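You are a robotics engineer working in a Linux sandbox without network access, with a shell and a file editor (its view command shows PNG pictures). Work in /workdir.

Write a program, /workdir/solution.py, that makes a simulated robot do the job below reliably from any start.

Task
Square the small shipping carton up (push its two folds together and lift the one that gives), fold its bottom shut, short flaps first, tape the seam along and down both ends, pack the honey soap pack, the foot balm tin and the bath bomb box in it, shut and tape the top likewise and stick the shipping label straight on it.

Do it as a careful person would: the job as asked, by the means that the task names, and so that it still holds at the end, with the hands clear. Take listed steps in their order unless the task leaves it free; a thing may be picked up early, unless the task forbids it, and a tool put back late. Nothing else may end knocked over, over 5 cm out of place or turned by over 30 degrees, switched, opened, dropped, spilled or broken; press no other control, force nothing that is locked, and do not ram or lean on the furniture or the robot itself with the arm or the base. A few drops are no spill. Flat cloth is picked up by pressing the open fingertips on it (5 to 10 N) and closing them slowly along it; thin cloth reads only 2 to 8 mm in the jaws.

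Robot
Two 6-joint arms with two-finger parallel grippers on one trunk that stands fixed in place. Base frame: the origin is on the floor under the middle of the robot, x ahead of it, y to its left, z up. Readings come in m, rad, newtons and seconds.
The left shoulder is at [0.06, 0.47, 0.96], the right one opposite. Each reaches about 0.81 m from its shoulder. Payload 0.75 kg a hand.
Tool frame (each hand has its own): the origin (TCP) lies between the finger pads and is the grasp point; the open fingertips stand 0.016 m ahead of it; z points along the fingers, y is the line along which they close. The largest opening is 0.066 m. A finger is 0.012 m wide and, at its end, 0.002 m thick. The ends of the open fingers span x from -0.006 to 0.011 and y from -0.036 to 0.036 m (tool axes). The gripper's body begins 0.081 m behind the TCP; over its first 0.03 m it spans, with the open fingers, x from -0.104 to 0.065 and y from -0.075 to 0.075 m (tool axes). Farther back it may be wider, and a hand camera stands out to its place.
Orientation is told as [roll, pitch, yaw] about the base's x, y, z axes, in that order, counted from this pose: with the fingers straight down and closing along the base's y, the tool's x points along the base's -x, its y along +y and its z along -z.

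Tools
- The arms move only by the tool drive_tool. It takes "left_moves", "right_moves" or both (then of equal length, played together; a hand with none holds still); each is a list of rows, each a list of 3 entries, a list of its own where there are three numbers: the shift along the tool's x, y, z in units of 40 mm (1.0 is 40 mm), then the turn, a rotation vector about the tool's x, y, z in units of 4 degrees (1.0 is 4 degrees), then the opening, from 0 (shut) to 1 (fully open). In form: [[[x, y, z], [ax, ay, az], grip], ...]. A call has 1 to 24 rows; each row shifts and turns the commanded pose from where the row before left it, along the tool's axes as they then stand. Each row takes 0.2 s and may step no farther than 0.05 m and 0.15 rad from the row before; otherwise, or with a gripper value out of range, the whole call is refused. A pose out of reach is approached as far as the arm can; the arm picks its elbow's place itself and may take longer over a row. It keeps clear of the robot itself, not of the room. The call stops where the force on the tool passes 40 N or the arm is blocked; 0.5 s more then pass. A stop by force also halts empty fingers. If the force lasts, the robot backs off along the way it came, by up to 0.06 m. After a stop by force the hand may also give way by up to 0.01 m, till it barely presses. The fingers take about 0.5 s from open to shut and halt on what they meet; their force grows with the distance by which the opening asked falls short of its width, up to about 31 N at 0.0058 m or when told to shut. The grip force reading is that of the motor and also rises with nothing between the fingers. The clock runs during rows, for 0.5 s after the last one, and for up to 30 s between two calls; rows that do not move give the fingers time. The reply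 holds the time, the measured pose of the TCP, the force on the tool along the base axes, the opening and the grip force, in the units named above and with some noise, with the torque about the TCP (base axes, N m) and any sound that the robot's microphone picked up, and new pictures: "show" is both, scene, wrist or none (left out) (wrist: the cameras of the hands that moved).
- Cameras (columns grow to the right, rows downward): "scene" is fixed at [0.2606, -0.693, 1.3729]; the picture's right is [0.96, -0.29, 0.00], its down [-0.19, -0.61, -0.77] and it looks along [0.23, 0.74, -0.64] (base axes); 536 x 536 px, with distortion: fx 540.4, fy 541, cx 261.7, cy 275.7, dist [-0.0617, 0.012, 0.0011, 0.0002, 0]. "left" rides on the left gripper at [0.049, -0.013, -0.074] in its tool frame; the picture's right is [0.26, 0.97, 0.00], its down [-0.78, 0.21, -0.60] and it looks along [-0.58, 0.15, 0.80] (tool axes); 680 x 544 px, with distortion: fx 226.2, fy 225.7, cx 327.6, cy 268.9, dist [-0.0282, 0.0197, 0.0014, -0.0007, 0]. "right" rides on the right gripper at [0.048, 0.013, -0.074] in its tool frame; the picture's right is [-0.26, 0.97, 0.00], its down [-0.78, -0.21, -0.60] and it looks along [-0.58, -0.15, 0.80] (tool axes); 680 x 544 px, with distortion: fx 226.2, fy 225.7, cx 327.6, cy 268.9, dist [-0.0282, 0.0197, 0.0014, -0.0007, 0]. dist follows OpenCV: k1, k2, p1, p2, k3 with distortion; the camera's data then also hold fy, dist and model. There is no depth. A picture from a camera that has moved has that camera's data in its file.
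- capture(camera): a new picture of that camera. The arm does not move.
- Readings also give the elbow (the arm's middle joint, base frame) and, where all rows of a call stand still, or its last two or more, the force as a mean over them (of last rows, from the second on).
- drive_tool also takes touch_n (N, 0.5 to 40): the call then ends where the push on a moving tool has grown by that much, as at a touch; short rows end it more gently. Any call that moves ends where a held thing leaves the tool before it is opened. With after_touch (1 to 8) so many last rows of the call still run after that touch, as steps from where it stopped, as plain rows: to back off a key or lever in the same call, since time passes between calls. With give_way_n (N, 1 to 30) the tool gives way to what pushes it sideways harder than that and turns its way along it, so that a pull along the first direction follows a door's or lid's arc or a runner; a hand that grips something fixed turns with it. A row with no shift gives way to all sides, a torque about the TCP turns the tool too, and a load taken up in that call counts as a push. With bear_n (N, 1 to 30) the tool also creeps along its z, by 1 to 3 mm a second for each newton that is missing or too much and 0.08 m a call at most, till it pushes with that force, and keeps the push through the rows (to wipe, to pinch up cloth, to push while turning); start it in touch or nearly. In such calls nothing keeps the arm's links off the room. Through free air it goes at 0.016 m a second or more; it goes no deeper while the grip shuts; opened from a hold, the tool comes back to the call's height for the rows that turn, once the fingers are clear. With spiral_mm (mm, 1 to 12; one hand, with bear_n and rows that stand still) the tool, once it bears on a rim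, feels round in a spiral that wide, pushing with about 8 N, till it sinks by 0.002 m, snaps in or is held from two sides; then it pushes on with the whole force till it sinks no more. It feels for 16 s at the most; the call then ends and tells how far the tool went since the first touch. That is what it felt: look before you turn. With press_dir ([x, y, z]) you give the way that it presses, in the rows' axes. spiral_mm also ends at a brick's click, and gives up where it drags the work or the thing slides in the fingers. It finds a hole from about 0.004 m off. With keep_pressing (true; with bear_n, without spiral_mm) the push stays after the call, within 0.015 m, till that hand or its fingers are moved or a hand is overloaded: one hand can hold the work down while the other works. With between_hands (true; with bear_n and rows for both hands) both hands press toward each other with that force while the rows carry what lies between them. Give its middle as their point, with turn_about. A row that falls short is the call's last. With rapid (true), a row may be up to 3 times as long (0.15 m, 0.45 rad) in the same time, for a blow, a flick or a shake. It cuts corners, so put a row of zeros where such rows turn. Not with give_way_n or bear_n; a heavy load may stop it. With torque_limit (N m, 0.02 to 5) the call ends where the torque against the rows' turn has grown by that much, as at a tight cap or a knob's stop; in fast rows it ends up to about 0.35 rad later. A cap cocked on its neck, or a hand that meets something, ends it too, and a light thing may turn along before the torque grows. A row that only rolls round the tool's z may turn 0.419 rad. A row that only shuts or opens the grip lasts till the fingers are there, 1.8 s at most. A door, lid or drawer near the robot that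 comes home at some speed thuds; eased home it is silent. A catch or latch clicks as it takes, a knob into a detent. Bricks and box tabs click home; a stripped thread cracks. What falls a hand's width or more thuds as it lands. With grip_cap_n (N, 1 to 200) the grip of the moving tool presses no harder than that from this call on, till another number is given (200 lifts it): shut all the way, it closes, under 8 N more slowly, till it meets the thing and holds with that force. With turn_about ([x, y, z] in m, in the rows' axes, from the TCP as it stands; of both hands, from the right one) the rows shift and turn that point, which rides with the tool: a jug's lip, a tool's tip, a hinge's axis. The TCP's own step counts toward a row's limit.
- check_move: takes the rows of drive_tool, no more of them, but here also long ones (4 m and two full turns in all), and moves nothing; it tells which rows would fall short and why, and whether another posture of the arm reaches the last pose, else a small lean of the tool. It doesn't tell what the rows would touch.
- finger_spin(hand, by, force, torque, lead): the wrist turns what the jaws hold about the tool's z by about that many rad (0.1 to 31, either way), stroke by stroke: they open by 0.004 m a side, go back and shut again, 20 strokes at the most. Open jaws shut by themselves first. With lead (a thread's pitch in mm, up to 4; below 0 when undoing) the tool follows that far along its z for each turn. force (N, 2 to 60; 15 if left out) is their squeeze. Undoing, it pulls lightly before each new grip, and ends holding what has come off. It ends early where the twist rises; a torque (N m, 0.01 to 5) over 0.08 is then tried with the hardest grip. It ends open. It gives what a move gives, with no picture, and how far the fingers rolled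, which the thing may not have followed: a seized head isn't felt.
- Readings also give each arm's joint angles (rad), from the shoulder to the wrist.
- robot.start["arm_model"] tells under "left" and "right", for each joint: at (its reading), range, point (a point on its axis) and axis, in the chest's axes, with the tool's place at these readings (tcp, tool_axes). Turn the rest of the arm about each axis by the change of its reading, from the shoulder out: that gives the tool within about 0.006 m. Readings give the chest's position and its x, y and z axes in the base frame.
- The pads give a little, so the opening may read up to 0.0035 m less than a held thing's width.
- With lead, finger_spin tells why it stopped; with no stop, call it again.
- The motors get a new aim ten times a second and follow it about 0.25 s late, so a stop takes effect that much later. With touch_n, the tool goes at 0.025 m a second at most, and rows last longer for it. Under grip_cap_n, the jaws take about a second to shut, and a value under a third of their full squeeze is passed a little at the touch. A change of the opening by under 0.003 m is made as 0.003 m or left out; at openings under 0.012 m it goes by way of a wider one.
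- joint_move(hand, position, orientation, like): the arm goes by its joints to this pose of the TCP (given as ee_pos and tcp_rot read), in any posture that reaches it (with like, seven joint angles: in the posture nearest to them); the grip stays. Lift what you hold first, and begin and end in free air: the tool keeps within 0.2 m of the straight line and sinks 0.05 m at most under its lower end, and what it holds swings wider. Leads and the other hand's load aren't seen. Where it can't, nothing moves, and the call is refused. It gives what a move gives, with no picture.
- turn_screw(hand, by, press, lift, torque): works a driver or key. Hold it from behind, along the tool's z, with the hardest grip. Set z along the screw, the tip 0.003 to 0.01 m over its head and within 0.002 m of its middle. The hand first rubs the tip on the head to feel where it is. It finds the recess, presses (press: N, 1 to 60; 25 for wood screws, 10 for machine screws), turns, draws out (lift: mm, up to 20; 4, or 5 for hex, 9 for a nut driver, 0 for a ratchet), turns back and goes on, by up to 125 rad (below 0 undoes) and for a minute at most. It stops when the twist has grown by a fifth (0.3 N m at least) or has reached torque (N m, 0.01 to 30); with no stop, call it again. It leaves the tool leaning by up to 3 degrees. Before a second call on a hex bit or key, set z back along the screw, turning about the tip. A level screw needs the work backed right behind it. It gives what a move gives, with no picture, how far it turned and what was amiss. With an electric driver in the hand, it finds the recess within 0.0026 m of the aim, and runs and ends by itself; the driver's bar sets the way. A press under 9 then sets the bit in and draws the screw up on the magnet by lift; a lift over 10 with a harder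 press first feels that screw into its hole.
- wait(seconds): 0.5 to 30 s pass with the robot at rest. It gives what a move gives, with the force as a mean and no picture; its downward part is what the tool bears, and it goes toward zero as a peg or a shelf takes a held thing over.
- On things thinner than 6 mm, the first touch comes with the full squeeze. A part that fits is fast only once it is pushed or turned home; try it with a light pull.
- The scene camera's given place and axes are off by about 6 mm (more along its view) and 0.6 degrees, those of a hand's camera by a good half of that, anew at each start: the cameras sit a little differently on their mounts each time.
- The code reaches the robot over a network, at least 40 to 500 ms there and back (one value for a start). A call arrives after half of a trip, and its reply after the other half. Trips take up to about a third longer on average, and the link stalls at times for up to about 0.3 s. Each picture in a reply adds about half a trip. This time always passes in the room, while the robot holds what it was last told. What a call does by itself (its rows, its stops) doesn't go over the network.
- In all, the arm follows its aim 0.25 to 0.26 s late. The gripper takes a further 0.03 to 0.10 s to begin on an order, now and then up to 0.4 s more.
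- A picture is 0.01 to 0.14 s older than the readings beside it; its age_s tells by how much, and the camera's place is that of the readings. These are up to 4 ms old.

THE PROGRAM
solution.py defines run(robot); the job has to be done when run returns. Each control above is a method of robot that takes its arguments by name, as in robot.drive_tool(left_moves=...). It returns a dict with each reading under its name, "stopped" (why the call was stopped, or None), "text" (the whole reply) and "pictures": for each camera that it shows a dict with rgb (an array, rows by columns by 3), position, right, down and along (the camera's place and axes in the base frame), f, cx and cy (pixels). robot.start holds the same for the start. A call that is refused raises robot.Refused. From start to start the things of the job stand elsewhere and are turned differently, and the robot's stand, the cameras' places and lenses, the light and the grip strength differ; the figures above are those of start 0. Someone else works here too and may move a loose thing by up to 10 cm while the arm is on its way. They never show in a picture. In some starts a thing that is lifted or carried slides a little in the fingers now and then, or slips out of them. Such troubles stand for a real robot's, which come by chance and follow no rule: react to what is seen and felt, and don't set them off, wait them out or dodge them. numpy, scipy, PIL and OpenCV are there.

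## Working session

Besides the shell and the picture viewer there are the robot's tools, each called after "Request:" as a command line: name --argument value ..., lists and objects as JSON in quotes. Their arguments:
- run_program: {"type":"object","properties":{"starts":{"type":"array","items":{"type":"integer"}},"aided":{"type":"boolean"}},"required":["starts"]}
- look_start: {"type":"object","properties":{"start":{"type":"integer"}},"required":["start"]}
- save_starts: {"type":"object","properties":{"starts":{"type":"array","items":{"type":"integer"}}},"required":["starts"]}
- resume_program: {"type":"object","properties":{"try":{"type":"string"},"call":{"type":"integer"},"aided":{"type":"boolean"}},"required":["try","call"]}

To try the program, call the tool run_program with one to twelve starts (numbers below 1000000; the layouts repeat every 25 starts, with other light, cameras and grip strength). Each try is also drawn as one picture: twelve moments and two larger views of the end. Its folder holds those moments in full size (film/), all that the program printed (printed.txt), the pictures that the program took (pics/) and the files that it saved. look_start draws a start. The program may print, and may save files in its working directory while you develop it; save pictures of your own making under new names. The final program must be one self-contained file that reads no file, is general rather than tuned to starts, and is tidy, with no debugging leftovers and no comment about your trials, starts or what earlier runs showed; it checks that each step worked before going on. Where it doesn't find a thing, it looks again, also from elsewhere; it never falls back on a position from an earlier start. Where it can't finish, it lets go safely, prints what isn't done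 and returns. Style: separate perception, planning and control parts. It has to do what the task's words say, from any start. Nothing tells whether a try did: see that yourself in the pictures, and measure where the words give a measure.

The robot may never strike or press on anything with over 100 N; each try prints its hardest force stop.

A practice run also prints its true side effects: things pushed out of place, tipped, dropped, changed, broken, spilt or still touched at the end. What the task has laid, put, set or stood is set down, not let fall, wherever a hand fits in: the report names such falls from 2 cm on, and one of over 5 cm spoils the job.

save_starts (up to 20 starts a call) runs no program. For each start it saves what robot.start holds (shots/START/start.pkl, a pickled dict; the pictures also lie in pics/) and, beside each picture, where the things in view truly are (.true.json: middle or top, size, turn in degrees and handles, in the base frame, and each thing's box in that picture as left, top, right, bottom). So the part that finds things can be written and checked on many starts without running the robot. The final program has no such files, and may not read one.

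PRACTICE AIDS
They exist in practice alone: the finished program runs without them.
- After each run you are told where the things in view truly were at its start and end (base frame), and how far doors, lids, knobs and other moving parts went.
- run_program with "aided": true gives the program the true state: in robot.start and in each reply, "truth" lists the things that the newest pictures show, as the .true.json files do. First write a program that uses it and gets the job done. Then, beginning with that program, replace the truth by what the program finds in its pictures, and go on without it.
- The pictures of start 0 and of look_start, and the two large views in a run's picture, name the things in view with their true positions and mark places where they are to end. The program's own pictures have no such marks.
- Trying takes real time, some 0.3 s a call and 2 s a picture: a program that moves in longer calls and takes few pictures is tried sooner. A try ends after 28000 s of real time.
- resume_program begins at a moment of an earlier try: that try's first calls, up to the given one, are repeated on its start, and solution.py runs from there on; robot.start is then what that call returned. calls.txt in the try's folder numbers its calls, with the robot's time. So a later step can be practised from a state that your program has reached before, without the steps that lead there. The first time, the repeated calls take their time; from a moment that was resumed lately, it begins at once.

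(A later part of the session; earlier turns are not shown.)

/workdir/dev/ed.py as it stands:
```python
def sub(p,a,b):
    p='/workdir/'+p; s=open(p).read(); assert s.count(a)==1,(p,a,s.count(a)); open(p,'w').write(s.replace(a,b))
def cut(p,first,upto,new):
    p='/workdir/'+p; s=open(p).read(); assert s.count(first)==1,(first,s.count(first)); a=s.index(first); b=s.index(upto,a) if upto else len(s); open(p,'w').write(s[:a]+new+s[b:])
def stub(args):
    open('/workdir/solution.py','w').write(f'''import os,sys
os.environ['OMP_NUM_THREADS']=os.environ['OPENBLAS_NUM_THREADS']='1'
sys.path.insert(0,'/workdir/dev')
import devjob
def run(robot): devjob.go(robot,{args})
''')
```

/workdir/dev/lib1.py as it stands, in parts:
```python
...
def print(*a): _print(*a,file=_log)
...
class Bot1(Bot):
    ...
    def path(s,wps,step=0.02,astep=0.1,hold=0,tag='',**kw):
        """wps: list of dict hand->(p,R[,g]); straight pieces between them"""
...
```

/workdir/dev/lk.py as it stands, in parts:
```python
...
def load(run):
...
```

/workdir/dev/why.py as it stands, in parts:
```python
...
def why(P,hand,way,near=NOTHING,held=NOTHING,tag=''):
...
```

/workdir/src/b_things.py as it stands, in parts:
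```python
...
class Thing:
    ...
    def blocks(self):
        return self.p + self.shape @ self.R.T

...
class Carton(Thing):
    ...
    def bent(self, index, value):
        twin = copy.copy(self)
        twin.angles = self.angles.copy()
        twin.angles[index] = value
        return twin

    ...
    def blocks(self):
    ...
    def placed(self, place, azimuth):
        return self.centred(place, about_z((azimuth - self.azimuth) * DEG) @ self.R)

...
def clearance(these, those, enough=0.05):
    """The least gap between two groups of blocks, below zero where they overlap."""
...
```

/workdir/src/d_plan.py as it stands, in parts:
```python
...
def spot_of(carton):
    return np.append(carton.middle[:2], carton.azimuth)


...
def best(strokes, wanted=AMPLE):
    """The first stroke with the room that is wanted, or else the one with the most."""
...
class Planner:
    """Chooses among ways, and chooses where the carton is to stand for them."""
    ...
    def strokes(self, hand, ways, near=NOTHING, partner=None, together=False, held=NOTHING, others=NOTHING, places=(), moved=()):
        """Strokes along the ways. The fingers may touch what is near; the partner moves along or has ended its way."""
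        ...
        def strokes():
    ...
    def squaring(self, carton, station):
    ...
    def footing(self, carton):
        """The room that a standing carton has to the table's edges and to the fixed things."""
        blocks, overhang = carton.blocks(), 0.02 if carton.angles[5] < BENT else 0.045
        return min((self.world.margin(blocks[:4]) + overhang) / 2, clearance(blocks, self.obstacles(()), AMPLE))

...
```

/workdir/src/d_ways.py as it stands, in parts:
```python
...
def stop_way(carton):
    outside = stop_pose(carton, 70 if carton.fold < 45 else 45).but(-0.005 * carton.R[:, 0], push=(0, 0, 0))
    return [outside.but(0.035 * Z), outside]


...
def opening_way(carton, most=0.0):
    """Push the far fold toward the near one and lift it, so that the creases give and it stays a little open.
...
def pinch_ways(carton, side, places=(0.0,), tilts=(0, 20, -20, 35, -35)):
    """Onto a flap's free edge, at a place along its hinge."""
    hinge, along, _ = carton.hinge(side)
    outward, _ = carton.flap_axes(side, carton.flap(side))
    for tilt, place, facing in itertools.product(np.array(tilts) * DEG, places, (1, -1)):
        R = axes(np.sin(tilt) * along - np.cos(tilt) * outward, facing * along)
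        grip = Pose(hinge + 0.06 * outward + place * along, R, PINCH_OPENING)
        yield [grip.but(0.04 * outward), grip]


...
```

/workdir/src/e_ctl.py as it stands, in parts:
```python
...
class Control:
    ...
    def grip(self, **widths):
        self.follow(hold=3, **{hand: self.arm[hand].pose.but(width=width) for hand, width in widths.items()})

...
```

```bash
cd /workdir && export OMP_NUM_THREADS=1 && cat > /tmp/l10c.py <<'E'
import sys; sys.path.insert(0,'/workdir/dev')
from why import *
from g_job import *
import pickle
W,arr,S,Pk=pickle.load(open('/tmp/w10.pkl','rb'))
P=Planner(W); c=W.carton
for x,y,a in [(0.305,-0.07,-90),(0.305,-0.02,-90),(0.365,-0.283,-77),(0.34,-0.24,-80)]:
    t=c.placed(np.array([x,y]),a).bent(0,90); print('==',x,y,a,spot_of(t))
    for hand,side in (("left", NEAR), ("right", FAR), ("left", LEFT), ("right", RIGHT)):
        res=[]
        for place,tilt in itertools.product((0,0.025,-0.025,0.035,-0.035,0.06,-0.06,0.09,-0.09),(0,20,-20,35,-35,48,-48,58,-58,70,-70)):
            if side>=FAR and abs(place)>0.04: continue
            for k,way in enumerate(pinch_ways(t,side,(place,),(tilt,))):
                r=best(P.strokes(hand,[way])).room
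                cl=clearance(way[1].p + HAND_BODY @ way[1].R.T, t.blocks(), 0.01)
                if r>-0.004 and cl>0.003: res.append((round(r*1e3),place,tilt,k))
        print(hand,side,sorted(res,reverse=True)[:8])
E
python3 /tmp/l10c.py
```

```text
== 0.305 -0.07 -90 [  0.305   0.005 -90.   ]
left 3 [(1, -0.035, 48, 1), (0, -0.035, 70, 1), (0, -0.035, 70, 0), (0, -0.035, 58, 1), (0, -0.035, 35, 0), (-1, -0.035, 58, 0), (-1, -0.035, 48, 0)]
right 2 [(1, 0.035, -48, 0), (0, 0.035, -35, 1), (0, 0.035, -58, 0), (0, 0.035, -70, 1), (0, 0.035, -70, 0), (-1, 0.035, -48, 1), (-1, 0.035, -58, 1)]
left 1 []
right 0 []
== 0.305 -0.02 -90 [  0.305   0.055 -90.   ]
left 3 [(1, -0.035, 48, 1), (0, -0.035, 70, 1), (0, -0.035, 70, 0), (0, -0.035, 58, 1), (0, -0.035, 35, 0), (-1, -0.035, 58, 0), (-1, -0.035, 48, 0)]
right 2 [(1, 0.035, -48, 0), (0, 0.035, -35, 1), (0, 0.035, -58, 0), (0, 0.035, -70, 1), (0, 0.035, -70, 0), (-1, 0.035, -48, 1), (-1, 0.035, -58, 1)]
left 1 []
right 0 []
== 0.365 -0.283 -77 [  0.348  -0.21  -77.   ]
left 3 []
right 2 []
left 1 []
right 0 []
== 0.34 -0.24 -80 [  0.327  -0.166 -80.   ]
left 3 [(1, -0.035, 48, 1), (0, -0.035, 70, 1), (0, -0.035, 70, 0), (0, -0.035, 58, 1), (0, -0.035, 35, 0), (-1, -0.035, 58, 0), (-1, -0.035, 48, 0)]
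right 2 [(12, 0.035, -70, 1), (12, 0.035, -70, 0), (7, 0.025, -70, 1), (7, 0.025, -70, 0), (-2, 0.035, -58, 1), (-2, 0.035, -58, 0), (-2, 0.025, -58, 1), (-2, 0.025, -58, 0)]
left 1 []
right 0 []
```

```bash
cd /workdir && export OMP_NUM_THREADS=1 && cp -r src /tmp/src_083 && PYTHONPATH=dev python3 - <<'E'
from ed import *
sub('src/d_ways.py',"""        yield [grip.but(0.04 * outward), grip]
""","""        yield [grip.but(0.04 * outward - 0.025 * np.sin(tilt) * along), grip]
""")
E
python3 /tmp/l10c.py; python3 /tmp/l10b.py
```

```text
== 0.305 -0.07 -90 [  0.305   0.005 -90.   ]
left 3 [(12, -0.035, 70, 1), (12, -0.035, 70, 0), (12, -0.035, 58, 1), (12, -0.035, 58, 0), (12, -0.035, 48, 0), (8, -0.025, 70, 1), (8, -0.025, 70, 0), (8, -0.025, 58, 1)]
right 2 [(12, 0.035, -48, 1), (12, 0.035, -58, 1), (12, 0.035, -58, 0), (12, 0.035, -70, 1), (12, 0.035, -70, 0), (8, 0.025, -58, 1), (8, 0.025, -58, 0), (8, 0.025, -70, 1)]
left 1 []
right 0 []
== 0.305 -0.02 -90 [  0.305   0.055 -90.   ]
left 3 [(12, -0.035, 70, 1), (12, -0.035, 70, 0), (12, -0.035, 58, 1), (12, -0.035, 58, 0), (12, -0.035, 48, 0), (8, -0.025, 70, 1), (8, -0.025, 70, 0), (8, -0.025, 58, 1)]
right 2 [(12, 0.035, -48, 1), (12, 0.035, -58, 1), (12, 0.035, -58, 0), (12, 0.035, -70, 1), (12, 0.035, -70, 0), (8, 0.025, -58, 1), (8, 0.025, -58, 0), (8, 0.025, -70, 1)]
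left 1 []
right 0 []
== 0.365 -0.283 -77 [  0.348  -0.21  -77.   ]
left 3 []
right 2 []
left 1 []
right 0 []
== 0.34 -0.24 -80 [  0.327  -0.166 -80.   ]
left 3 [(12, -0.035, 70, 1), (12, -0.035, 70, 0), (12, -0.035, 58, 1), (12, -0.035, 58, 0), (12, -0.035, 48, 0), (7, -0.025, 70, 1), (7, -0.025, 70, 0), (7, -0.025, 58, 1)]
right 2 [(12, 0.035, -70, 1), (12, 0.035, -70, 0), (12, 0.025, -70, 1), (12, 0.025, -70, 0), (-2, 0.035, -58, 1), (-2, 0.035, -58, 0), (-2, 0.025, -58, 1), (-2, 0.025, -58, 0)]
left 1 []
right 0 []
[[459. -11. 740.]
 [436.  12. 814.]] [[583. 115. 815.]
 [554.  94. 816.]]
0.305 -0.12 -90 [12, 12, 1, 3, -5, -5]
0.305 -0.12 -94 [12, 12, 7, -9, 8, 7]
0.305 -0.07 -90 [12, 12, 4, 3, -5, -5]
0.305 -0.07 -94 [12, 12, 9, -9, -2, -1]
0.305 -0.02 -90 [12, 12, 9, 3, -5, -5]
0.305 -0.02 -94 [12, 12, 12, -9, -2, -4]
0.315 -0.12 -90 [12, 12, 3, -6, 1, 3]
0.315 -0.12 -94 [8, 12, 8, -17, 8, 8]
0.315 -0.07 -90 [12, 12, 5, -3, -4, -3]
0.315 -0.07 -94 [11, 12, 10, -13, 8, 6]
0.315 -0.02 -90 [12, 12, 9, -5, 2, 1]
0.315 -0.02 -94 [12, 12, 12, -9, -4, 6]
0.325 -0.12 -90 [7, 12, 4, -14, 8, 8]
0.325 -0.12 -94 [-2, 12, 10, -27, 8, 8]
0.325 -0.07 -90 [7, 12, 6, -13, 4, 4]
0.325 -0.07 -94 [1, 12, 11, -23, 8, 8]
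0.325 -0.02 -90 [7, 12, 10, -15, 4, 4]
0.325 -0.02 -94 [4, 12, 12, -19, 7, 4]
```

```bash
cd /workdir && export OMP_NUM_THREADS=1 && cat > /tmp/l10d.py <<'E'
import sys; sys.path.insert(0,'/workdir/dev')
from why import *
from g_job import *
import pickle
W,arr,S,Pk=pickle.load(open('/tmp/w10.pkl','rb'))
P=Planner(W); c=W.carton
def rooms(c):
    P.floor=-1
    return [round(P.footing(c)*1e3)]+[round(s.room*1e3) for s in P.squaring(c,S)]
for x,y,a in itertools.product((0.33,0.35,0.37),(-0.32,-0.29,-0.26),(-90,-82)):
    print(x,y,a,rooms(c.placed(np.array([x,y]),a)))
t=c.placed(np.array([0.35,-0.29]),-90)
why(P,'left',stop_way(t),tag='stop'); why(P,'right',opening_way(t),tag='open')
E
python3 /tmp/l10d.py & python3 /tmp/l10.py | tail -1; wait
```

```text
[   0.34   -0.29 -100.  ] 0.002806616780572687 [12, 5, 6, 3, 10, 10] 12.339919328689575
0.33 -0.32 -90 [12, -6, 10, 13, -12, -1000]
0.33 -0.32 -82 [12, -13, 12, -11, -1000, -1000]
0.33 -0.29 -90 [12, 12, 12, 2, 10, -12]
0.33 -0.29 -82 [12, -16, 3, -11, -1000, -1000]
0.33 -0.26 -90 [12, 12, 10, -15, 10, 10]
0.33 -0.26 -82 [12, 8, -16, -11, -2, -5]
0.35 -0.32 -90 [12, -11, 4, 12, -15, -1000]
0.35 -0.32 -82 [12, -21, 12, 9, -1000, -1000]
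0.35 -0.29 -90 [12, 4, 12, -9, 10, -15]
0.35 -0.29 -82 [12, -19, 7, 1, 5, -1000]
0.35 -0.26 -90 [12, 5, 11, -18, 9, 10]
0.35 -0.26 -82 [12, 6, 1, -3, 8, 5]
0.37 -0.32 -90 [12, -19, -17, 11, -18, -1000]
0.37 -0.32 -82 [12, -21, 8, 5, -1000, -1000]
0.37 -0.29 -90 [12, -16, 12, -10, 8, -18]
0.37 -0.29 -82 [12, -21, 11, -4, 2, -1000]
0.37 -0.26 -90 [12, 3, 0, -31, 10, 8]
0.37 -0.26 -82 [12, 4, 5, -19, 9, 2]
stop left slack 40 leeway 18 (lim q2 10, q5 51..54 q4 12..13 q6 -38..-37) near 50 rail@0/2 trunk 50 leaflet 50 feeder 34
stop left slack 40 leeway 13 (lim q4 7, q5 -54..-51 q4 -168..-167 q6 142..143) near 50 rail@0/2 trunk 50 leaflet 50 feeder 34
open right slack 284 leeway 41 (lim q6 26, q5 47..59 q4 36..42 q6 -149..-123) near 34 cube@1/15 trunk 50 leaflet 50 feeder 50
open right slack 284 leeway 41 (lim q4 31, q5 -59..-47 q4 -144..-138 q6 31..57) near 34 cube@1/15 trunk 50 leaflet 50 feeder 50
```

```bash
cd /workdir && export OMP_NUM_THREADS=1 && (python3 dev/dry.py 10 & python3 dev/sv.py 072 13 2>&1 | tail -15; wait)
```

```text
13 [] 13s carton [418 -237 748] az-101.2 [1 1 -1 -0 1] err[-3 -5 1]~1 | honey soa [394 265 754] -21 err[-1 -4 0] yaw -20.0 | bath bomb [482 56 761] -50 err[-3 -5 -0] yaw 40.0 | label [533 208 815] -4 err[-2 -4 0] yaw -93.0 | foot balm [380 35 755] -3 err[-3 -4 -1] yaw 147.0 | tape gun [464 -530 769] 8 | feeder [533 208 815] -4 leaflet [659 -203]
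10 OK cpu 42 sim 1350 S(36,-5,-45) P(34,-2,-46) | ba(49,32) ho(59,32) fo(37,5) fo(39,32) | drag(33,-31,-100) drag(34,-29,-100) | lug(36,-5,-45) | | lug(36,-6,-34) | | | clamp(33,-9,-50) clamp(33,-9,-120) | lug(34,-8,-29) two(34,-8,-29) lug(34,-2,-46) ho(34,-6) fo(34,3) ba(29,-2) | | lug(37,-7,-34) | | | | | |
```

```bash
cd /workdir && cat src/e_ctl.py
```

```text
from d_plan import *

# ======================================================================
# Control: soft arms with friction, driven by compensated joint aims
# ======================================================================

STIFFNESS = np.array([80.0, 240.0, 250.0, 72.0, 180.0, 31.0])
FRICTION = np.array([0.22, 0.15, 0.3, 0.15, 0.1, 0.3]) * DEG
FRICTION_PER_LOAD = np.array([0.0, 0.075, 0.03, 0.0, 0.0, 0.0]) * DEG
SAG_PER_LOAD = np.array([0.0, 0.14, 0.16, 0.0, 0.0, 0.0]) * DEG
LINK_WEIGHTS = (9.8, 9.0, 4.9)
SETTLED = np.array([0.15, 0.15, 0.25, 0.4, 0.4, 0.6]) * DEG
GIVE = 0.002
ROWS_PER_CALL = 24

# What a hand bears: the weight (N), and where it acts in tool axes.
GUN_HALF_LIFTED = 2.0, np.array([0.05, 0.0, 0.0])
GUN_LIFTED = 4.5, np.array([0.065, 0.0, 0.05])
GOODS_WEIGHT = 0.8


def joint_torques(points, lines, force, at):
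    return (lines * np.cross(at - points, force)).sum(1)


class Arm:
    """One arm: where it is meant to be, and the command that keeps it there."""

    def __init__(self, hand, reading):
        self.hand = hand
        self.linkage = self.drawing = Linkage(hand)
        self.load = None
        self.read(reading)
        self.rest_here(OPEN)

    def read(self, reading):
        self.q = np.delete(reading[self.hand + "_joint angles"], 2)
        self.width = reading[self.hand + "_grip_width"]
        self.force = np.array(reading[self.hand + "_ft_force"])

    def rest_here(self, width):
        self.aim, self.pose = self.q.copy(), self.now.but(width=width)
        self.sense, self.trim = np.zeros(6), np.zeros(6)
        self.sent, self.known = self.drawing.forward(self.q), False

    def calibrate(self, linkage):
        self.linkage = linkage
        self.pose = linkage.forward(self.aim).but(width=self.pose.width)

    @property
    def now(self):
        return self.linkage.forward(self.q).but(width=self.width)

    @property
    def lag(self):
        return self.pose.p - self.now.p

    def blocks(self):
        return arm_blocks(self.linkage, self.q, self.width)

    def give(self, way):
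        """How far the hand yields along a direction to each newton."""
        points, lines, p, _ = self.linkage.chain(self.aim)
        return (joint_torques(points, lines, way, p) ** 2 / STIFFNESS).sum()

    def command(self):
        """The pose to command so that the arm comes to rest at its aim and pushes as asked, and its joint angles."""
        points, lines, p, R = self.linkage.chain(self.aim)
        masses = (points[2], points[3], p - 0.11 * R[:, 2])
        own = sum(joint_torques(points, lines, -w * Z, at) * (np.arange(6) < n)
                  for w, at, n in zip(LINK_WEIGHTS, masses, (2, 3, 6)))
        outer = joint_torques(points, lines, -self.pose.push, p)
        if self.load is not None:
            outer += joint_torques(points, lines, -self.load[0] * Z, p + R @ self.load[1])
        friction = FRICTION + FRICTION_PER_LOAD * np.abs(own + outer)
        q = self.aim - SAG_PER_LOAD * own - outer / STIFFNESS + self.sense * friction + self.trim
        return self.drawing.forward(q), q

    def advance(self, pose, q):
        step = q - self.aim
        self.sense = np.clip(self.sense + step / (0.15 * DEG), -1, 1)
        self.trim = self.trim * np.exp(-np.abs(step[:3]).sum() / 0.5)
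        self.aim, self.pose = q, pose

    def row(self, pose):
        """Advance the aim to a nearby pose; the drive_tool row that does so."""
        q = self.linkage.nearest(pose, self.aim)
        if q is None or np.abs(q - self.aim).max() > 1.2:
            raise Failed(f"the {self.hand} hand cannot reach {pose.p.round(3)}")
        self.advance(pose, q)
        wanted, sent = self.command()[0], self.sent
        shift, twist = (wanted.p - sent.p) @ sent.R, turn_vector(sent.R.T @ wanted.R)
        f = min(1.0, 0.049 / (np.linalg.norm(shift) + 1e-9), 0.148 / (np.linalg.norm(twist) + 1e-9))
        self.sent = Pose(sent.p + sent.R @ shift * f, sent.R @ turn(twist * f))
        return [(shift * f / 0.04).tolist(), (twist * f / DEG / 4).tolist(), float(np.clip(pose.width / OPEN, 0, 1))]

    def correct(self):
        """Shift the command by what the joints lack; whether any did."""
        lack = self.aim - self.q
        off = np.abs(lack) > SETTLED
        self.trim = self.trim + lack * off * np.where(lack * self.sense < 0, 0.6, 1.0)
        self.sense = np.where(off, np.sign(lack), self.sense)
        return off.any()


class Control:
    """Moves the two hands through poses."""

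    def __init__(self, robot):
        self.robot = robot
        self.arm = {hand: Arm(hand, robot.start) for hand in HANDS}
        self.rips = 0

    def take(self, reading, hands):
        for arm in self.arm.values():
            arm.read(reading)
        self.rips += str(reading.get("heard")).count("rip")
        trouble = reading["stopped"] or "".join(re.findall(".*out of reach.*", reading["text"]))
        if trouble:
            for hand in hands:
                self.arm[hand].rest_here(self.arm[hand].pose.width)
            raise Failed("a move was stopped: " + trouble)

    def follow(self, step=0.02, angle=0.1, hold=0, **ways):
        """Take the hands through equally many poses in straight pieces, and stay for so many rows."""
        paths = {hand: [self.arm[hand].pose] for hand in ways}
        for poses in zip(*(way if isinstance(way, list) else [way] for way in ways.values())):
            pieces = [(path, path[-1], pose) for path, pose in zip(paths.values(), poses)]
            count = max(1, *(int(np.ceil(size - 1e-6)) for _, a, b in pieces for size in (
                (np.linalg.norm(b.p - a.p) + GIVE * np.linalg.norm(b.push - a.push)) / step,
                np.linalg.norm(turn_vector(a.R.T @ b.R)) / angle)))
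            for path, a, b in pieces:
                path += [a.toward(b, (i + 1) / count) for i in range(count)]
        self.drive({hand: path[1:] + hold * path[-1:] for hand, path in paths.items()})

    def drive(self, paths):
        """Send a row for each pose. Where a call ends because card has passed from between open fingers, go on."""
        before = {hand: copy.copy(self.arm[hand]) for hand in paths}
        try:
            rows = {hand: [self.arm[hand].row(pose) for pose in path] for hand, path in paths.items()}
        except Failed:
            for hand, arm in before.items():
                vars(self.arm[hand]).update(vars(arm))
            raise
        for first in range(0, max(map(len, rows.values())), ROWS_PER_CALL):
            reading = self.robot.drive_tool(**{hand + "_moves": moves[first:first + ROWS_PER_CALL] for hand, moves in rows.items()})
            try:
                self.take(reading, paths)
            except Failed as failure:
                left = re.search(r"row (\d+) \((left|right) hand\): the held thing left", str(failure))
                if not left or left[2] not in paths or paths[left[2]][first + int(left[1]) - 1].width == 0:
                    raise
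                return self.drive({hand: path[first + int(left[1]):] or path[-1:] for hand, path in paths.items()})

    def steer(self, way, **ways):
        """Follow poses against a resistance along a direction, and push more or less so that the hands keep to them."""
        before = np.array([self.arm[hand].lag @ way for hand in ways])
        extra = np.zeros(len(ways))
        for poses in zip(*ways.values()):
            for _ in range(2):
                self.follow(step=0.008, hold=1, **{hand: pose.but(push=pose.push + more * way)
                                                   for hand, pose, more in zip(ways, poses, extra)})
                late = [self.arm[hand].lag @ way for hand in ways] - before
                extra = np.clip(extra + 0.8 * late / [self.arm[hand].give(way) for hand in ways], -5, 5)
                if np.abs(late).max() < 0.004:
                    break
            if any(abs(self.arm[hand].lag[2]) > 0.018 for hand in ways):
                raise Failed("a hand has met something on its way")

    def grip(self, **widths):
        self.follow(hold=3, **{hand: self.arm[hand].pose.but(width=width) for hand, width in widths.items()})

    def settle(self, *hands):
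        """In free air, work off what sag and friction have left."""
        for _ in range(2):
            late = {hand: self.arm[hand].pose for hand in hands if self.arm[hand].correct()}
            if late:
                self.follow(hold=1, **late)

    def press(self, way_on=0.015, **pushes):
        """Go on along each added push until the hand bears on something with it, by way_on at most; how far each went."""
        starts = {hand: self.arm[hand].pose for hand in pushes}
        gone = dict.fromkeys(pushes, 0.0)
        for _ in range(5):
            self.follow(step=0.008, hold=1, **{hand: starts[hand].but(gone[hand] * unit(push), push=starts[hand].push + push)
                                               for hand, push in pushes.items()})
            wanted = {hand: min(gone[hand] - self.arm[hand].lag @ unit(push), way_on) for hand, push in pushes.items()}
            if all(abs(wanted[hand] - gone[hand]) < 0.001 for hand in pushes):
                break
            gone = wanted
        return {hand: self.arm[hand].pose.p - starts[hand].p for hand in pushes}

    def wait(self, seconds):
        self.take(self.robot.wait(seconds=seconds), ())

    def swing(self, hand, q):
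        """Go by the joints, through free air; this also tells the robot's command afresh. If it refuses, go by rows."""
        arm = self.arm[hand]
        before = copy.copy(arm)
        arm.trim = np.zeros(6)
        arm.advance(arm.linkage.forward(q).but(width=arm.pose.width), q)
        arm.sent, command = arm.command()
        try:
            reading = self.robot.joint_move(
                hand=hand, position=arm.sent.p.tolist(), like=np.insert(command, 2, 0.0).tolist(),
                orientation=Rotation.from_matrix(arm.sent.R @ FINGERS_DOWN).as_euler("xyz").tolist())
        except self.robot.Refused:
            vars(arm).update(vars(before))
            self.glide(hand, q)
        else:
            arm.known = True
            self.take(reading, [hand])

    def glide(self, hand, q):
        arm = self.arm[hand]
        postures = np.linspace(arm.aim, q, 2 + int(np.abs(q - arm.aim).max() / 0.07))[1:]
        self.follow(step=0.03, hold=2, **{hand: [arm.linkage.forward(one).but(width=arm.pose.width) for one in postures]})
        if np.abs(arm.q - q).max() > 0.3:
            arm.rest_here(arm.pose.width)
            raise Failed(f"the {hand} arm has taken another posture than planned")

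    def picture(self, camera):
        """A new picture, and the joint readings of the arm that carries its camera."""
        picture = self.robot.capture(camera=camera)["pictures"][camera]
        return picture, self.arm[camera].q.copy() if camera in HANDS else None
```

```bash
cd /workdir && PYTHONPATH=dev python3 -c "from ed import *; stub('tries=3,limit=3300')" && cat solution.py && cat /tmp/mon.sh; free -m; (nohup sh /tmp/mon.sh > /tmp/mon.txt 2>&1 &)
```

```text
import os,sys
os.environ['OMP_NUM_THREADS']=os.environ['OPENBLAS_NUM_THREADS']='1'
sys.path.insert(0,'/workdir/dev')
import devjob
def run(robot): devjob.go(robot,tries=3,limit=3300)
while true; do date +%T; free -m | sed -n 2p; ps aux --sort=-rss | head -4 | cut -c1-130; sleep 120; done
               total        used        free      shared  buff/cache   available
Mem:            3984         344        3501          13         370        3639
Swap:              0           0           0
```

Request:
run_program --starts '[3,4,5,6,10,12,13,14,17,21,22,23]' --aided true

```text
start 3: the program ran to its end; ended at 3301 s after 2132 calls; force stops 0; side effects: gift gun is still touched; picture: runs/084_start3/film.png
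truly, at the start (base frame, m): small shipping carton middle [0.489, -0.165, 0.742], turned -86.0 degrees; honey soap pack middle [0.432, 0.169, 0.754], turned 175.0 degrees; small shipping carton inside top [0.444, -0.168, 0.818], turned -86.0 degrees; foot balm tin middle [0.309, 0.027, 0.756], turned 12.0 degrees; bath bomb box middle [0.416, 0.016, 0.761], turned 128.0 degrees; shipping label middle [0.641, 0.1, 0.815], turned -63.0 degrees; small shipping carton back wall middle [0.499, -0.315, 0.751], turned to 178.0 degrees (shut 90.0, open 0.0); small shipping carton back bottom flap middle [0.41, -0.32, 0.751], turned to 0.0 degrees (shut 90.0, open 0.0); small shipping carton back top flap middle [0.587, -0.309, 0.751], turned to 0.0 degrees (shut 90.0, open 0.0); small shipping carton front bottom flap middle [0.4, -0.171, 0.742], turned to 0.0 degrees (shut 90.0, open 0.0); small shipping carton left wall middle [0.487, -0.13, 0.748], turned to 2.0 degrees (shut 90.0, open 0.0); small shipping carton left bottom flap middle [0.402, -0.136, 0.748], turned to 0.0 degrees (shut 90.0, open 0.0); small shipping carton front top flap middle [0.578, -0.159, 0.742], turned to 0.0 degrees (shut 90.0, open 0.0); blue tape gun middle [0.506, -0.556, 0.769], turned -4.0 degrees; small shipping carton left top flap middle [0.571, -0.124, 0.748], turned to 0.0 degrees (shut 90.0, open 0.0); leaflet middle [0.803, -0.29, 0.873], turned -85.0 degrees
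truly, at the end (base frame, m): small shipping carton middle [0.417, 0.085, 0.792], turned -28.0 degrees; shipping label middle [0.641, 0.1, 0.815], turned -63.0 degrees; blue tape gun middle [0.546, -0.106, 1.046], turned 154.0 degrees; small shipping carton left top flap middle [0.316, 0.052, 0.836], turned to 95.2 degrees (shut 90.0, open 0.0); small shipping carton back top flap middle [0.362, -0.017, 0.843], turned to 90.5 degrees (shut 90.0, open 0.0); small shipping carton front top flap middle [0.399, 0.051, 0.843], turned to 90.7 degrees (shut 90.0, open 0.0); small shipping carton left wall middle [0.282, 0.07, 0.792], turned to 90.1 degrees (shut 90.0, open 0.0); small shipping carton back wall middle [0.344, -0.051, 0.792], turned to 89.9 degrees (shut 90.0, open 0.0); small shipping carton right top flap middle [0.446, -0.018, 0.835], turned to 95.5 degrees (shut 90.0, open 0.0); small shipping carton right wall middle [0.479, -0.036, 0.792], turned to 90.1 degrees (shut 90.0, open 0.0); label feeder middle [0.664, 0.112, 0.777], turned -63.0 degrees; leaflet middle [0.803, -0.29, 0.873], turned -85.0 degrees
truly, parts that move: small shipping carton back wall turns from 90 (shut) to 0 (open) degrees: 178 at the start, 45 to 178 on the way, 89.9 at the end; small shipping carton back bottom flap turns from 90 (shut) to 0 (open) degrees: 0 at the start, 0 to 90.7 on the way, 90 at the end; small shipping carton back top flap turns from 90 (shut) to 0 (open) degrees: 0 at the start, -73.2 to 90.7 on the way, 90.5 at the end; small shipping carton front bottom flap turns from 90 (shut) to 0 (open) degrees: 0 at the start, -0.5 to 90.7 on the way, 90 at the end; small shipping carton left wall turns from 90 (shut) to 0 (open) degrees: 2 at the start, 2 to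 135 on the way, 90.1 at the end; small shipping carton left bottom flap turns from 90 (shut) to 0 (open) degrees: 0 at the start, -3.3 to 159.9 on the way, 89.7 at the end; small shipping carton front top flap turns from 90 (shut) to 0 (open) degrees: 0 at the start, -72.1 to 90.7 on the way, 90.7 at the end; small shipping carton left top flap turns from 90 (shut) to 0 (open) degrees: 0 at the start, 0 to 158.6 on the way, 95.2 at the end
crash at put the gun back and check the seam of the top

start 4: the program ran to its end; ended at 358 s after 291 calls; force stops 0; side effects: none; picture: runs/084_start4/film.png
truly, at the start (base frame, m): small shipping carton middle [0.441, -0.173, 0.742], turned -83.0 degrees; honey soap pack middle [0.434, 0.201, 0.754], turned 27.0 degrees; small shipping carton inside top [0.397, -0.179, 0.818], turned -83.0 degrees; foot balm tin middle [0.61, -0.058, 0.756], turned 176.0 degrees; bath bomb box middle [0.452, 0.019, 0.761], turned -149.0 degrees; shipping label middle [0.561, 0.109, 0.815], turned -102.0 degrees; small shipping carton back wall middle [0.46, -0.322, 0.751], turned to 178.0 degrees (shut 90.0, open 0.0); small shipping carton back bottom flap middle [0.372, -0.333, 0.751], turned to 0.0 degrees (shut 90.0, open 0.0); small shipping carton left bottom flap middle [0.353, -0.149, 0.748], turned to 0.0 degrees (shut 90.0, open 0.0); small shipping carton left wall middle [0.437, -0.138, 0.748], turned to 2.0 degrees (shut 90.0, open 0.0); small shipping carton back top flap middle [0.548, -0.311, 0.751], turned to 0.0 degrees (shut 90.0, open 0.0); label feeder middle [0.587, 0.104, 0.777], turned -102.0 degrees; small shipping carton front bottom flap middle [0.353, -0.184, 0.742], turned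 to 0.0 degrees (shut 90.0, open 0.0); small shipping carton left top flap middle [0.521, -0.128, 0.748], turned to 0.0 degrees (shut 90.0, open 0.0); small shipping carton front top flap middle [0.529, -0.162, 0.742], turned to 0.0 degrees (shut 90.0, open 0.0); blue tape gun middle [0.554, -0.596, 0.769], turned 5.0 degrees
truly, at the end (base frame, m): small shipping carton middle [0.441, -0.173, 0.742], turned -83.0 degrees; honey soap pack middle [0.49, 0.38, 0.754], turned -12.0 degrees; small shipping carton inside top [0.397, -0.179, 0.818], turned -83.0 degrees; foot balm tin middle [0.394, 0.255, 0.756], turned 154.0 degrees; bath bomb box middle [0.588, 0.383, 0.761], turned -99.0 degrees; shipping label middle [0.561, 0.109, 0.815], turned -102.0 degrees; label feeder middle [0.587, 0.104, 0.777], turned -102.0 degrees; small shipping carton back bottom flap middle [0.372, -0.333, 0.751], turned to 0.0 degrees (shut 90.0, open 0.0); small shipping carton back wall middle [0.46, -0.322, 0.751], turned to 178.0 degrees (shut 90.0, open 0.0); small shipping carton back top flap middle [0.548, -0.311, 0.751], turned to 0.0 degrees (shut 90.0, open 0.0); blue tape gun middle [0.554, -0.596, 0.769], turned 5.0 degrees; small shipping carton front bottom flap middle [0.353, -0.184, 0.742], turned to 0.0 degrees (shut 90.0, open 0.0)
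truly, parts that move: small shipping carton back wall turns from 90 (shut) to 0 (open) degrees: 178 at the start, 178 to 178 on the way, 178 at the end; small shipping carton back bottom flap turns from 90 (shut) to 0 (open) degrees: 0 at the start, 0 to 0 on the way, 0 at the end; small shipping carton left bottom flap turns from 90 (shut) to 0 (open) degrees: 0 at the start, 0 to 0 on the way, 0 at the end; small shipping carton left wall turns from 90 (shut) to 0 (open) degrees: 2 at the start, 2 to 2 on the way, 2 at the end; small shipping carton back top flap turns from 90 (shut) to 0 (open) degrees: 0 at the start, 0 to 0 on the way, 0 at the end; small shipping carton front bottom flap turns from 90 (shut) to 0 (open) degrees: 0 at the start, 0 to 0 on the way, 0 at the end; small shipping carton left top flap turns from 90 (shut) to 0 (open) degrees: 0 at the start, 0 to 0 on the way, 0 at the end; small shipping carton front top flap turns from 90 (shut) to 0 (open) degrees: 0 at the start, 0 to 0 on the way, 0 at the end
gave up at make room

start 5: the program ran to its end; ended at 2535 s after 1584 calls; force stops 0; side effects: gift gun is still touched; picture: runs/084_start5/film.png
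truly, at the start (base frame, m): small shipping carton middle [0.416, -0.253, 0.742], turned -110.0 degrees; honey soap pack middle [0.484, -0.078, 0.754], turned -1.0 degrees; small shipping carton inside top [0.374, -0.238, 0.818], turned -110.0 degrees; foot balm tin middle [0.418, 0.122, 0.756], turned -98.0 degrees; bath bomb box middle [0.357, -0.032, 0.761], turned 17.0 degrees; shipping label middle [0.572, 0.047, 0.815], turned -107.0 degrees; small shipping carton back top flap middle [0.449, -0.424, 0.751], turned to 0.0 degrees (shut 90.0, open 0.0); small shipping carton back wall middle [0.365, -0.394, 0.751], turned to 178.0 degrees (shut 90.0, open 0.0); small shipping carton front top flap middle [0.5, -0.283, 0.742], turned to 0.0 degrees (shut 90.0, open 0.0); small shipping carton left top flap middle [0.508, -0.249, 0.748], turned to 0.0 degrees (shut 90.0, open 0.0); small shipping carton left wall middle [0.428, -0.22, 0.748], turned to 2.0 degrees (shut 90.0, open 0.0); small shipping carton back bottom flap middle [0.281, -0.364, 0.751], turned to 0.0 degrees (shut 90.0, open 0.0); small shipping carton left bottom flap middle [0.348, -0.191, 0.748], turned to 0.0 degrees (shut 90.0, open 0.0); label feeder middle [0.597, 0.04, 0.777], turned -107.0 degrees; small shipping carton front bottom flap middle [0.332, -0.223, 0.742], turned to 0.0 degrees (shut 90.0, open 0.0); leaflet middle [0.758, -0.426, 0.873], turned -97.0 degrees
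truly, at the end (base frame, m): small shipping carton middle [0.313, -0.144, 0.866], turned -41.0 degrees; honey soap pack middle [0.391, 0.325, 0.754], turned -23.0 degrees; small shipping carton inside top [0.363, -0.087, 0.911], turned -41.0 degrees; foot balm tin middle [0.493, 0.348, 0.756], turned -84.0 degrees; bath bomb box middle [0.588, 0.348, 0.761], turned -13.0 degrees; shipping label middle [0.572, 0.047, 0.815], turned -107.0 degrees; small shipping carton back bottom flap middle [0.388, -0.057, 0.917], turned to 90.6 degrees (shut 90.0, open 0.0); blue tape gun middle [0.24, 0.032, 1.082], turned 12.0 degrees; small shipping carton back wall middle [0.413, -0.028, 0.866], turned to 89.7 degrees (shut 90.0, open 0.0); small shipping carton right bottom flap middle [0.419, -0.135, 0.909], turned to 96.3 degrees (shut 90.0, open 0.0); small shipping carton front bottom flap middle [0.338, -0.116, 0.917], turned to 90.6 degrees (shut 90.0, open 0.0); small shipping carton right wall middle [0.447, -0.16, 0.866], turned to 90.3 degrees (shut 90.0, open 0.0); small shipping carton left bottom flap middle [0.308, -0.037, 0.909], turned to 95.8 degrees (shut 90.0, open 0.0); small shipping carton left wall middle [0.279, -0.013, 0.866], turned to 90.3 degrees (shut 90.0, open 0.0); label feeder middle [0.597, 0.04, 0.777], turned -107.0 degrees; small shipping carton left top flap middle [0.279, -0.013, 0.782], turned to 0.1 degrees (shut 90.0, open 0.0)
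truly, parts that move: small shipping carton back top flap turns from 90 (shut) to 0 (open) degrees: 0 at the start, -0.9 to 3.3 on the way, 0.6 at the end; small shipping carton back wall turns from 90 (shut) to 0 (open) degrees: 178 at the start, 45 to 178 on the way, 89.7 at the end; small shipping carton front top flap turns from 90 (shut) to 0 (open) degrees: 0 at the start, 0 to 4.9 on the way, 0.8 at the end; small shipping carton left top flap turns from 90 (shut) to 0 (open) degrees: 0 at the start, 0 to 0.4 on the way, 0.1 at the end; small shipping carton left wall turns from 90 (shut) to 0 (open) degrees: 2 at the start, 2 to 135 on the way, 90.3 at the end; small shipping carton back bottom flap turns from 90 (shut) to 0 (open) degrees: 0 at the start, -0.2 to 90.8 on the way, 90.6 at the end; small shipping carton left bottom flap turns from 90 (shut) to 0 (open) degrees: 0 at the start, -0.1 to 158.8 on the way, 95.8 at the end; small shipping carton front bottom flap turns from 90 (shut) to 0 (open) degrees: 0 at the start, 0 to 90.7 on the way, 90.6 at the end
gave up at put the gun back and check the seam of the bottom

start 6: the program ran to its end; ended at 547 s after 417 calls; force stops 0; side effects: none; picture: runs/084_start6/film.png
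truly, at the start (base frame, m): small shipping carton middle [0.39, -0.249, 0.742], turned -65.0 degrees; honey soap pack middle [0.405, 0.117, 0.754], turned -91.0 degrees; small shipping carton inside top [0.349, -0.267, 0.818], turned -65.0 degrees; foot balm tin middle [0.579, -0.127, 0.756], turned -105.0 degrees; bath bomb box middle [0.397, -0.058, 0.761], turned -100.0 degrees; shipping label middle [0.603, 0.062, 0.815], turned -99.0 degrees; small shipping carton back wall middle [0.452, -0.385, 0.751], turned to 178.0 degrees (shut 90.0, open 0.0); small shipping carton back bottom flap middle [0.371, -0.422, 0.751], turned to 0.0 degrees (shut 90.0, open 0.0); small shipping carton back top flap middle [0.533, -0.348, 0.751], turned to 0.0 degrees (shut 90.0, open 0.0); small shipping carton front bottom flap middle [0.309, -0.285, 0.742], turned to 0.0 degrees (shut 90.0, open 0.0); small shipping carton left wall middle [0.375, -0.217, 0.748], turned to 2.0 degrees (shut 90.0, open 0.0); small shipping carton front top flap middle [0.471, -0.212, 0.742], turned to 0.0 degrees (shut 90.0, open 0.0); small shipping carton left bottom flap middle [0.298, -0.252, 0.748], turned to 0.0 degrees (shut 90.0, open 0.0); small shipping carton left top flap middle [0.453, -0.181, 0.748], turned to 0.0 degrees (shut 90.0, open 0.0); blue tape gun middle [0.494, -0.592, 0.769], turned -2.0 degrees; leaflet middle [0.805, -0.381, 0.873], turned -83.0 degrees
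truly, at the end (base frame, m): small shipping carton middle [0.387, -0.17, 0.742], turned -90.0 degrees; honey soap pack middle [0.498, 0.323, 0.754], turned -18.0 degrees; foot balm tin middle [0.395, 0.349, 0.756], turned -89.0 degrees; shipping label middle [0.603, 0.062, 0.815], turned -99.0 degrees; small shipping carton back bottom flap middle [0.298, -0.193, 0.894], turned to 0.0 degrees (shut 90.0, open 0.0); small shipping carton back wall middle [0.387, -0.194, 0.894], turned to 99.1 degrees (shut 90.0, open 0.0); small shipping carton right bottom flap middle [0.301, -0.293, 0.817], turned to 0.1 degrees (shut 90.0, open 0.0); small shipping carton right wall middle [0.386, -0.294, 0.817], turned to 80.9 degrees (shut 90.0, open 0.0); small shipping carton back top flap middle [0.476, -0.194, 0.893], turned to 0.4 degrees (shut 90.0, open 0.0); small shipping carton right top flap middle [0.471, -0.294, 0.817], turned to 0.0 degrees (shut 90.0, open 0.0); small shipping carton left bottom flap middle [0.303, -0.069, 0.818], turned to 0.0 degrees (shut 90.0, open 0.0); small shipping carton front bottom flap middle [0.298, -0.169, 0.742], turned to 0.4 degrees (shut 90.0, open 0.0); small shipping carton left wall middle [0.388, -0.07, 0.818], turned to 80.9 degrees (shut 90.0, open 0.0); small shipping carton left top flap middle [0.473, -0.071, 0.818], turned to 0.3 degrees (shut 90.0, open 0.0); small shipping carton front top flap middle [0.476, -0.171, 0.742], turned to 0.1 degrees (shut 90.0, open 0.0)
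truly, parts that move: small shipping carton back wall turns from 90 (shut) to 0 (open) degrees: 178 at the start, 45 to 178 on the way, 99.1 at the end; small shipping carton back bottom flap turns from 90 (shut) to 0 (open) degrees: 0 at the start, 0 to 0 on the way, 0 at the end; small shipping carton back top flap turns from 90 (shut) to 0 (open) degrees: 0 at the start, 0 to 0.4 on the way, 0.4 at the end; small shipping carton front bottom flap turns from 90 (shut) to 0 (open) degrees: 0 at the start, 0 to 0.4 on the way, 0.4 at the end; small shipping carton left wall turns from 90 (shut) to 0 (open) degrees: 2 at the start, 2 to 135 on the way, 80.9 at the end; small shipping carton front top flap turns from 90 (shut) to 0 (open) degrees: 0 at the start, 0 to 0.1 on the way, 0.1 at the end; small shipping carton left bottom flap turns from 90 (shut) to 0 (open) degrees: 0 at the start, 0 to 0 on the way, 0 at the end; small shipping carton left top flap turns from 90 (shut) to 0 (open) degrees: 0 at the start, 0 to 0.4 on the way, 0.3 at the end
gave up at stand it up

start 10: the program ran to its end; ended at 1433 s after 693 calls; force stops 0; side effects: none; picture: runs/084_start10/film.png
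truly, at the start (base frame, m): small shipping carton middle [0.348, -0.21, 0.742], turned -77.0 degrees; honey soap pack middle [0.281, 0.097, 0.754], turned 72.0 degrees; small shipping carton inside top [0.305, -0.22, 0.818], turned -77.0 degrees; foot balm tin middle [0.549, -0.169, 0.756], turned 134.0 degrees; bath bomb box middle [0.386, 0.113, 0.761], turned 51.0 degrees; shipping label middle [0.495, 0.053, 0.815], turned -93.0 degrees; small shipping carton back bottom flap middle [0.295, -0.375, 0.751], turned to 0.0 degrees (shut 90.0, open 0.0); small shipping carton back wall middle [0.381, -0.356, 0.751], turned to 178.0 degrees (shut 90.0, open 0.0); label feeder middle [0.521, 0.051, 0.777], turned -93.0 degrees; small shipping carton front bottom flap middle [0.262, -0.229, 0.742], turned to 0.0 degrees (shut 90.0, open 0.0); small shipping carton back top flap middle [0.468, -0.336, 0.751], turned to 0.0 degrees (shut 90.0, open 0.0); small shipping carton left bottom flap middle [0.258, -0.194, 0.748], turned to 0.0 degrees (shut 90.0, open 0.0); small shipping carton left wall middle [0.341, -0.175, 0.748], turned to 2.0 degrees (shut 90.0, open 0.0); small shipping carton front top flap middle [0.435, -0.19, 0.742], turned to 0.0 degrees (shut 90.0, open 0.0); small shipping carton left top flap middle [0.423, -0.157, 0.748], turned to 0.0 degrees (shut 90.0, open 0.0); blue tape gun middle [0.42, -0.632, 0.769], turned 7.0 degrees
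truly, at the end (base frame, m): small shipping carton middle [0.33, -0.133, 0.742], turned -68.0 degrees; honey soap pack middle [0.596, 0.328, 0.754], turned -14.0 degrees; foot balm tin middle [0.397, 0.354, 0.756], turned 154.0 degrees; bath bomb box middle [0.495, 0.329, 0.761], turned 72.0 degrees; shipping label middle [0.495, 0.053, 0.815], turned -93.0 degrees; small shipping carton back bottom flap middle [0.277, -0.239, 0.873], turned to 0.0 degrees (shut 90.0, open 0.0); small shipping carton right bottom flap middle [0.307, -0.304, 0.807], turned to 0.0 degrees (shut 90.0, open 0.0); small shipping carton back wall middle [0.359, -0.206, 0.873], turned to 121.6 degrees (shut 90.0, open 0.0); small shipping carton right wall middle [0.386, -0.273, 0.807], turned to 58.4 degrees (shut 90.0, open 0.0); small shipping carton back top flap middle [0.436, -0.175, 0.894], turned to -32.8 degrees (shut 90.0, open 0.0); small shipping carton right top flap middle [0.465, -0.242, 0.807], turned to 0.4 degrees (shut 90.0, open 0.0); blue tape gun middle [0.42, -0.632, 0.769], turned 7.0 degrees; small shipping carton front bottom flap middle [0.248, -0.166, 0.742], turned to 1.0 degrees (shut 90.0, open 0.0)
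truly, parts that move: small shipping carton back bottom flap turns from 90 (shut) to 0 (open) degrees: 0 at the start, -5.6 to 1 on the way, 0 at the end; small shipping carton back wall turns from 90 (shut) to 0 (open) degrees: 178 at the start, 45 to 178 on the way, 121.6 at the end; small shipping carton front bottom flap turns from 90 (shut) to 0 (open) degrees: 0 at the start, 0 to 1.5 on the way, 1 at the end; small shipping carton back top flap turns from 90 (shut) to 0 (open) degrees: 0 at the start, -42.5 to 0.4 on the way, -32.8 at the end; small shipping carton left bottom flap turns from 90 (shut) to 0 (open) degrees: 0 at the start, 0 to 1.4 on the way, 0.9 at the end; small shipping carton left wall turns from 90 (shut) to 0 (open) degrees: 2 at the start, 2 to 135 on the way, 58.4 at the end; small shipping carton front top flap turns from 90 (shut) to 0 (open) degrees: 0 at the start, 0 to 1.9 on the way, 0.8 at the end; small shipping carton left top flap turns from 90 (shut) to 0 (open) degrees: 0 at the start, 0 to 0.1 on the way, 0.1 at the end
gave up at stand it up

start 12: the program ran to its end; ended at 1428 s after 878 calls; force stops 0; side effects: none; picture: runs/084_start12/film.png
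truly, at the start (base frame, m): honey soap pack middle [0.385, 0.106, 0.754], turned 3.0 degrees; small shipping carton inside top [0.4, -0.145, 0.818], turned -90.0 degrees; foot balm tin middle [0.34, 0.031, 0.756], turned 69.0 degrees; bath bomb box middle [0.366, 0.178, 0.761], turned -86.0 degrees; shipping label middle [0.585, 0.125, 0.815], turned -90.0 degrees; small shipping carton left bottom flap middle [0.36, -0.11, 0.748], turned to 0.0 degrees (shut 90.0, open 0.0); small shipping carton front bottom flap middle [0.356, -0.145, 0.742], turned to 0.0 degrees (shut 90.0, open 0.0); small shipping carton left wall middle [0.445, -0.11, 0.748], turned to 2.0 degrees (shut 90.0, open 0.0); small shipping carton back bottom flap middle [0.356, -0.295, 0.751], turned to 0.0 degrees (shut 90.0, open 0.0); small shipping carton back wall middle [0.445, -0.295, 0.751], turned to 178.0 degrees (shut 90.0, open 0.0); small shipping carton left top flap middle [0.53, -0.11, 0.748], turned to 0.0 degrees (shut 90.0, open 0.0); small shipping carton front top flap middle [0.534, -0.145, 0.742], turned to 0.0 degrees (shut 90.0, open 0.0); label feeder middle [0.611, 0.125, 0.777], turned -90.0 degrees
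truly, at the end (base frame, m): small shipping carton middle [0.381, -0.099, 0.866], turned -35.0 degrees; honey soap pack middle [0.451, 0.348, 0.754], turned -17.0 degrees; small shipping carton inside top [0.424, -0.036, 0.911], turned -35.0 degrees; foot balm tin middle [0.601, 0.421, 0.756], turned 58.0 degrees; bath bomb box middle [0.502, 0.422, 0.761], turned -96.0 degrees; shipping label middle [0.585, 0.125, 0.815], turned -90.0 degrees; blue tape gun middle [0.346, -0.538, 0.767], turned 25.0 degrees; small shipping carton front bottom flap middle [0.403, -0.067, 0.917], turned to 90.5 degrees (shut 90.0, open 0.0); small shipping carton right bottom flap middle [0.487, -0.078, 0.908], turned to 97.3 degrees (shut 90.0, open 0.0)
truly, parts that move: small shipping carton left bottom flap turns from 90 (shut) to 0 (open) degrees: 0 at the start, 0 to 158.8 on the way, 94.9 at the end; small shipping carton front bottom flap turns from 90 (shut) to 0 (open) degrees: 0 at the start, 0 to 90.6 on the way, 90.5 at the end; small shipping carton left wall turns from 90 (shut) to 0 (open) degrees: 2 at the start, 2 to 134.9 on the way, 89 at the end; small shipping carton back bottom flap turns from 90 (shut) to 0 (open) degrees: 0 at the start, -0.2 to 90.7 on the way, 90.6 at the end; small shipping carton back wall turns from 90 (shut) to 0 (open) degrees: 178 at the start, 45.1 to 178 on the way, 91 at the end; small shipping carton left top flap turns from 90 (shut) to 0 (open) degrees: 0 at the start, 0 to 0 on the way, 0 at the end; small shipping carton front top flap turns from 90 (shut) to 0 (open) degrees: 0 at the start, -0.7 to 3.6 on the way, 0.3 at the end; small shipping carton back top flap turns from 90 (shut) to 0 (open) degrees: 0 at the start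, -0.9 to 2.1 on the way, 1.1 at the end
gave up at put the gun back and check the seam of the bottom

start 13: the program ran to its end; ended at 2029 s after 1375 calls; force stops 0; side effects: none; picture: runs/084_start13/film.png
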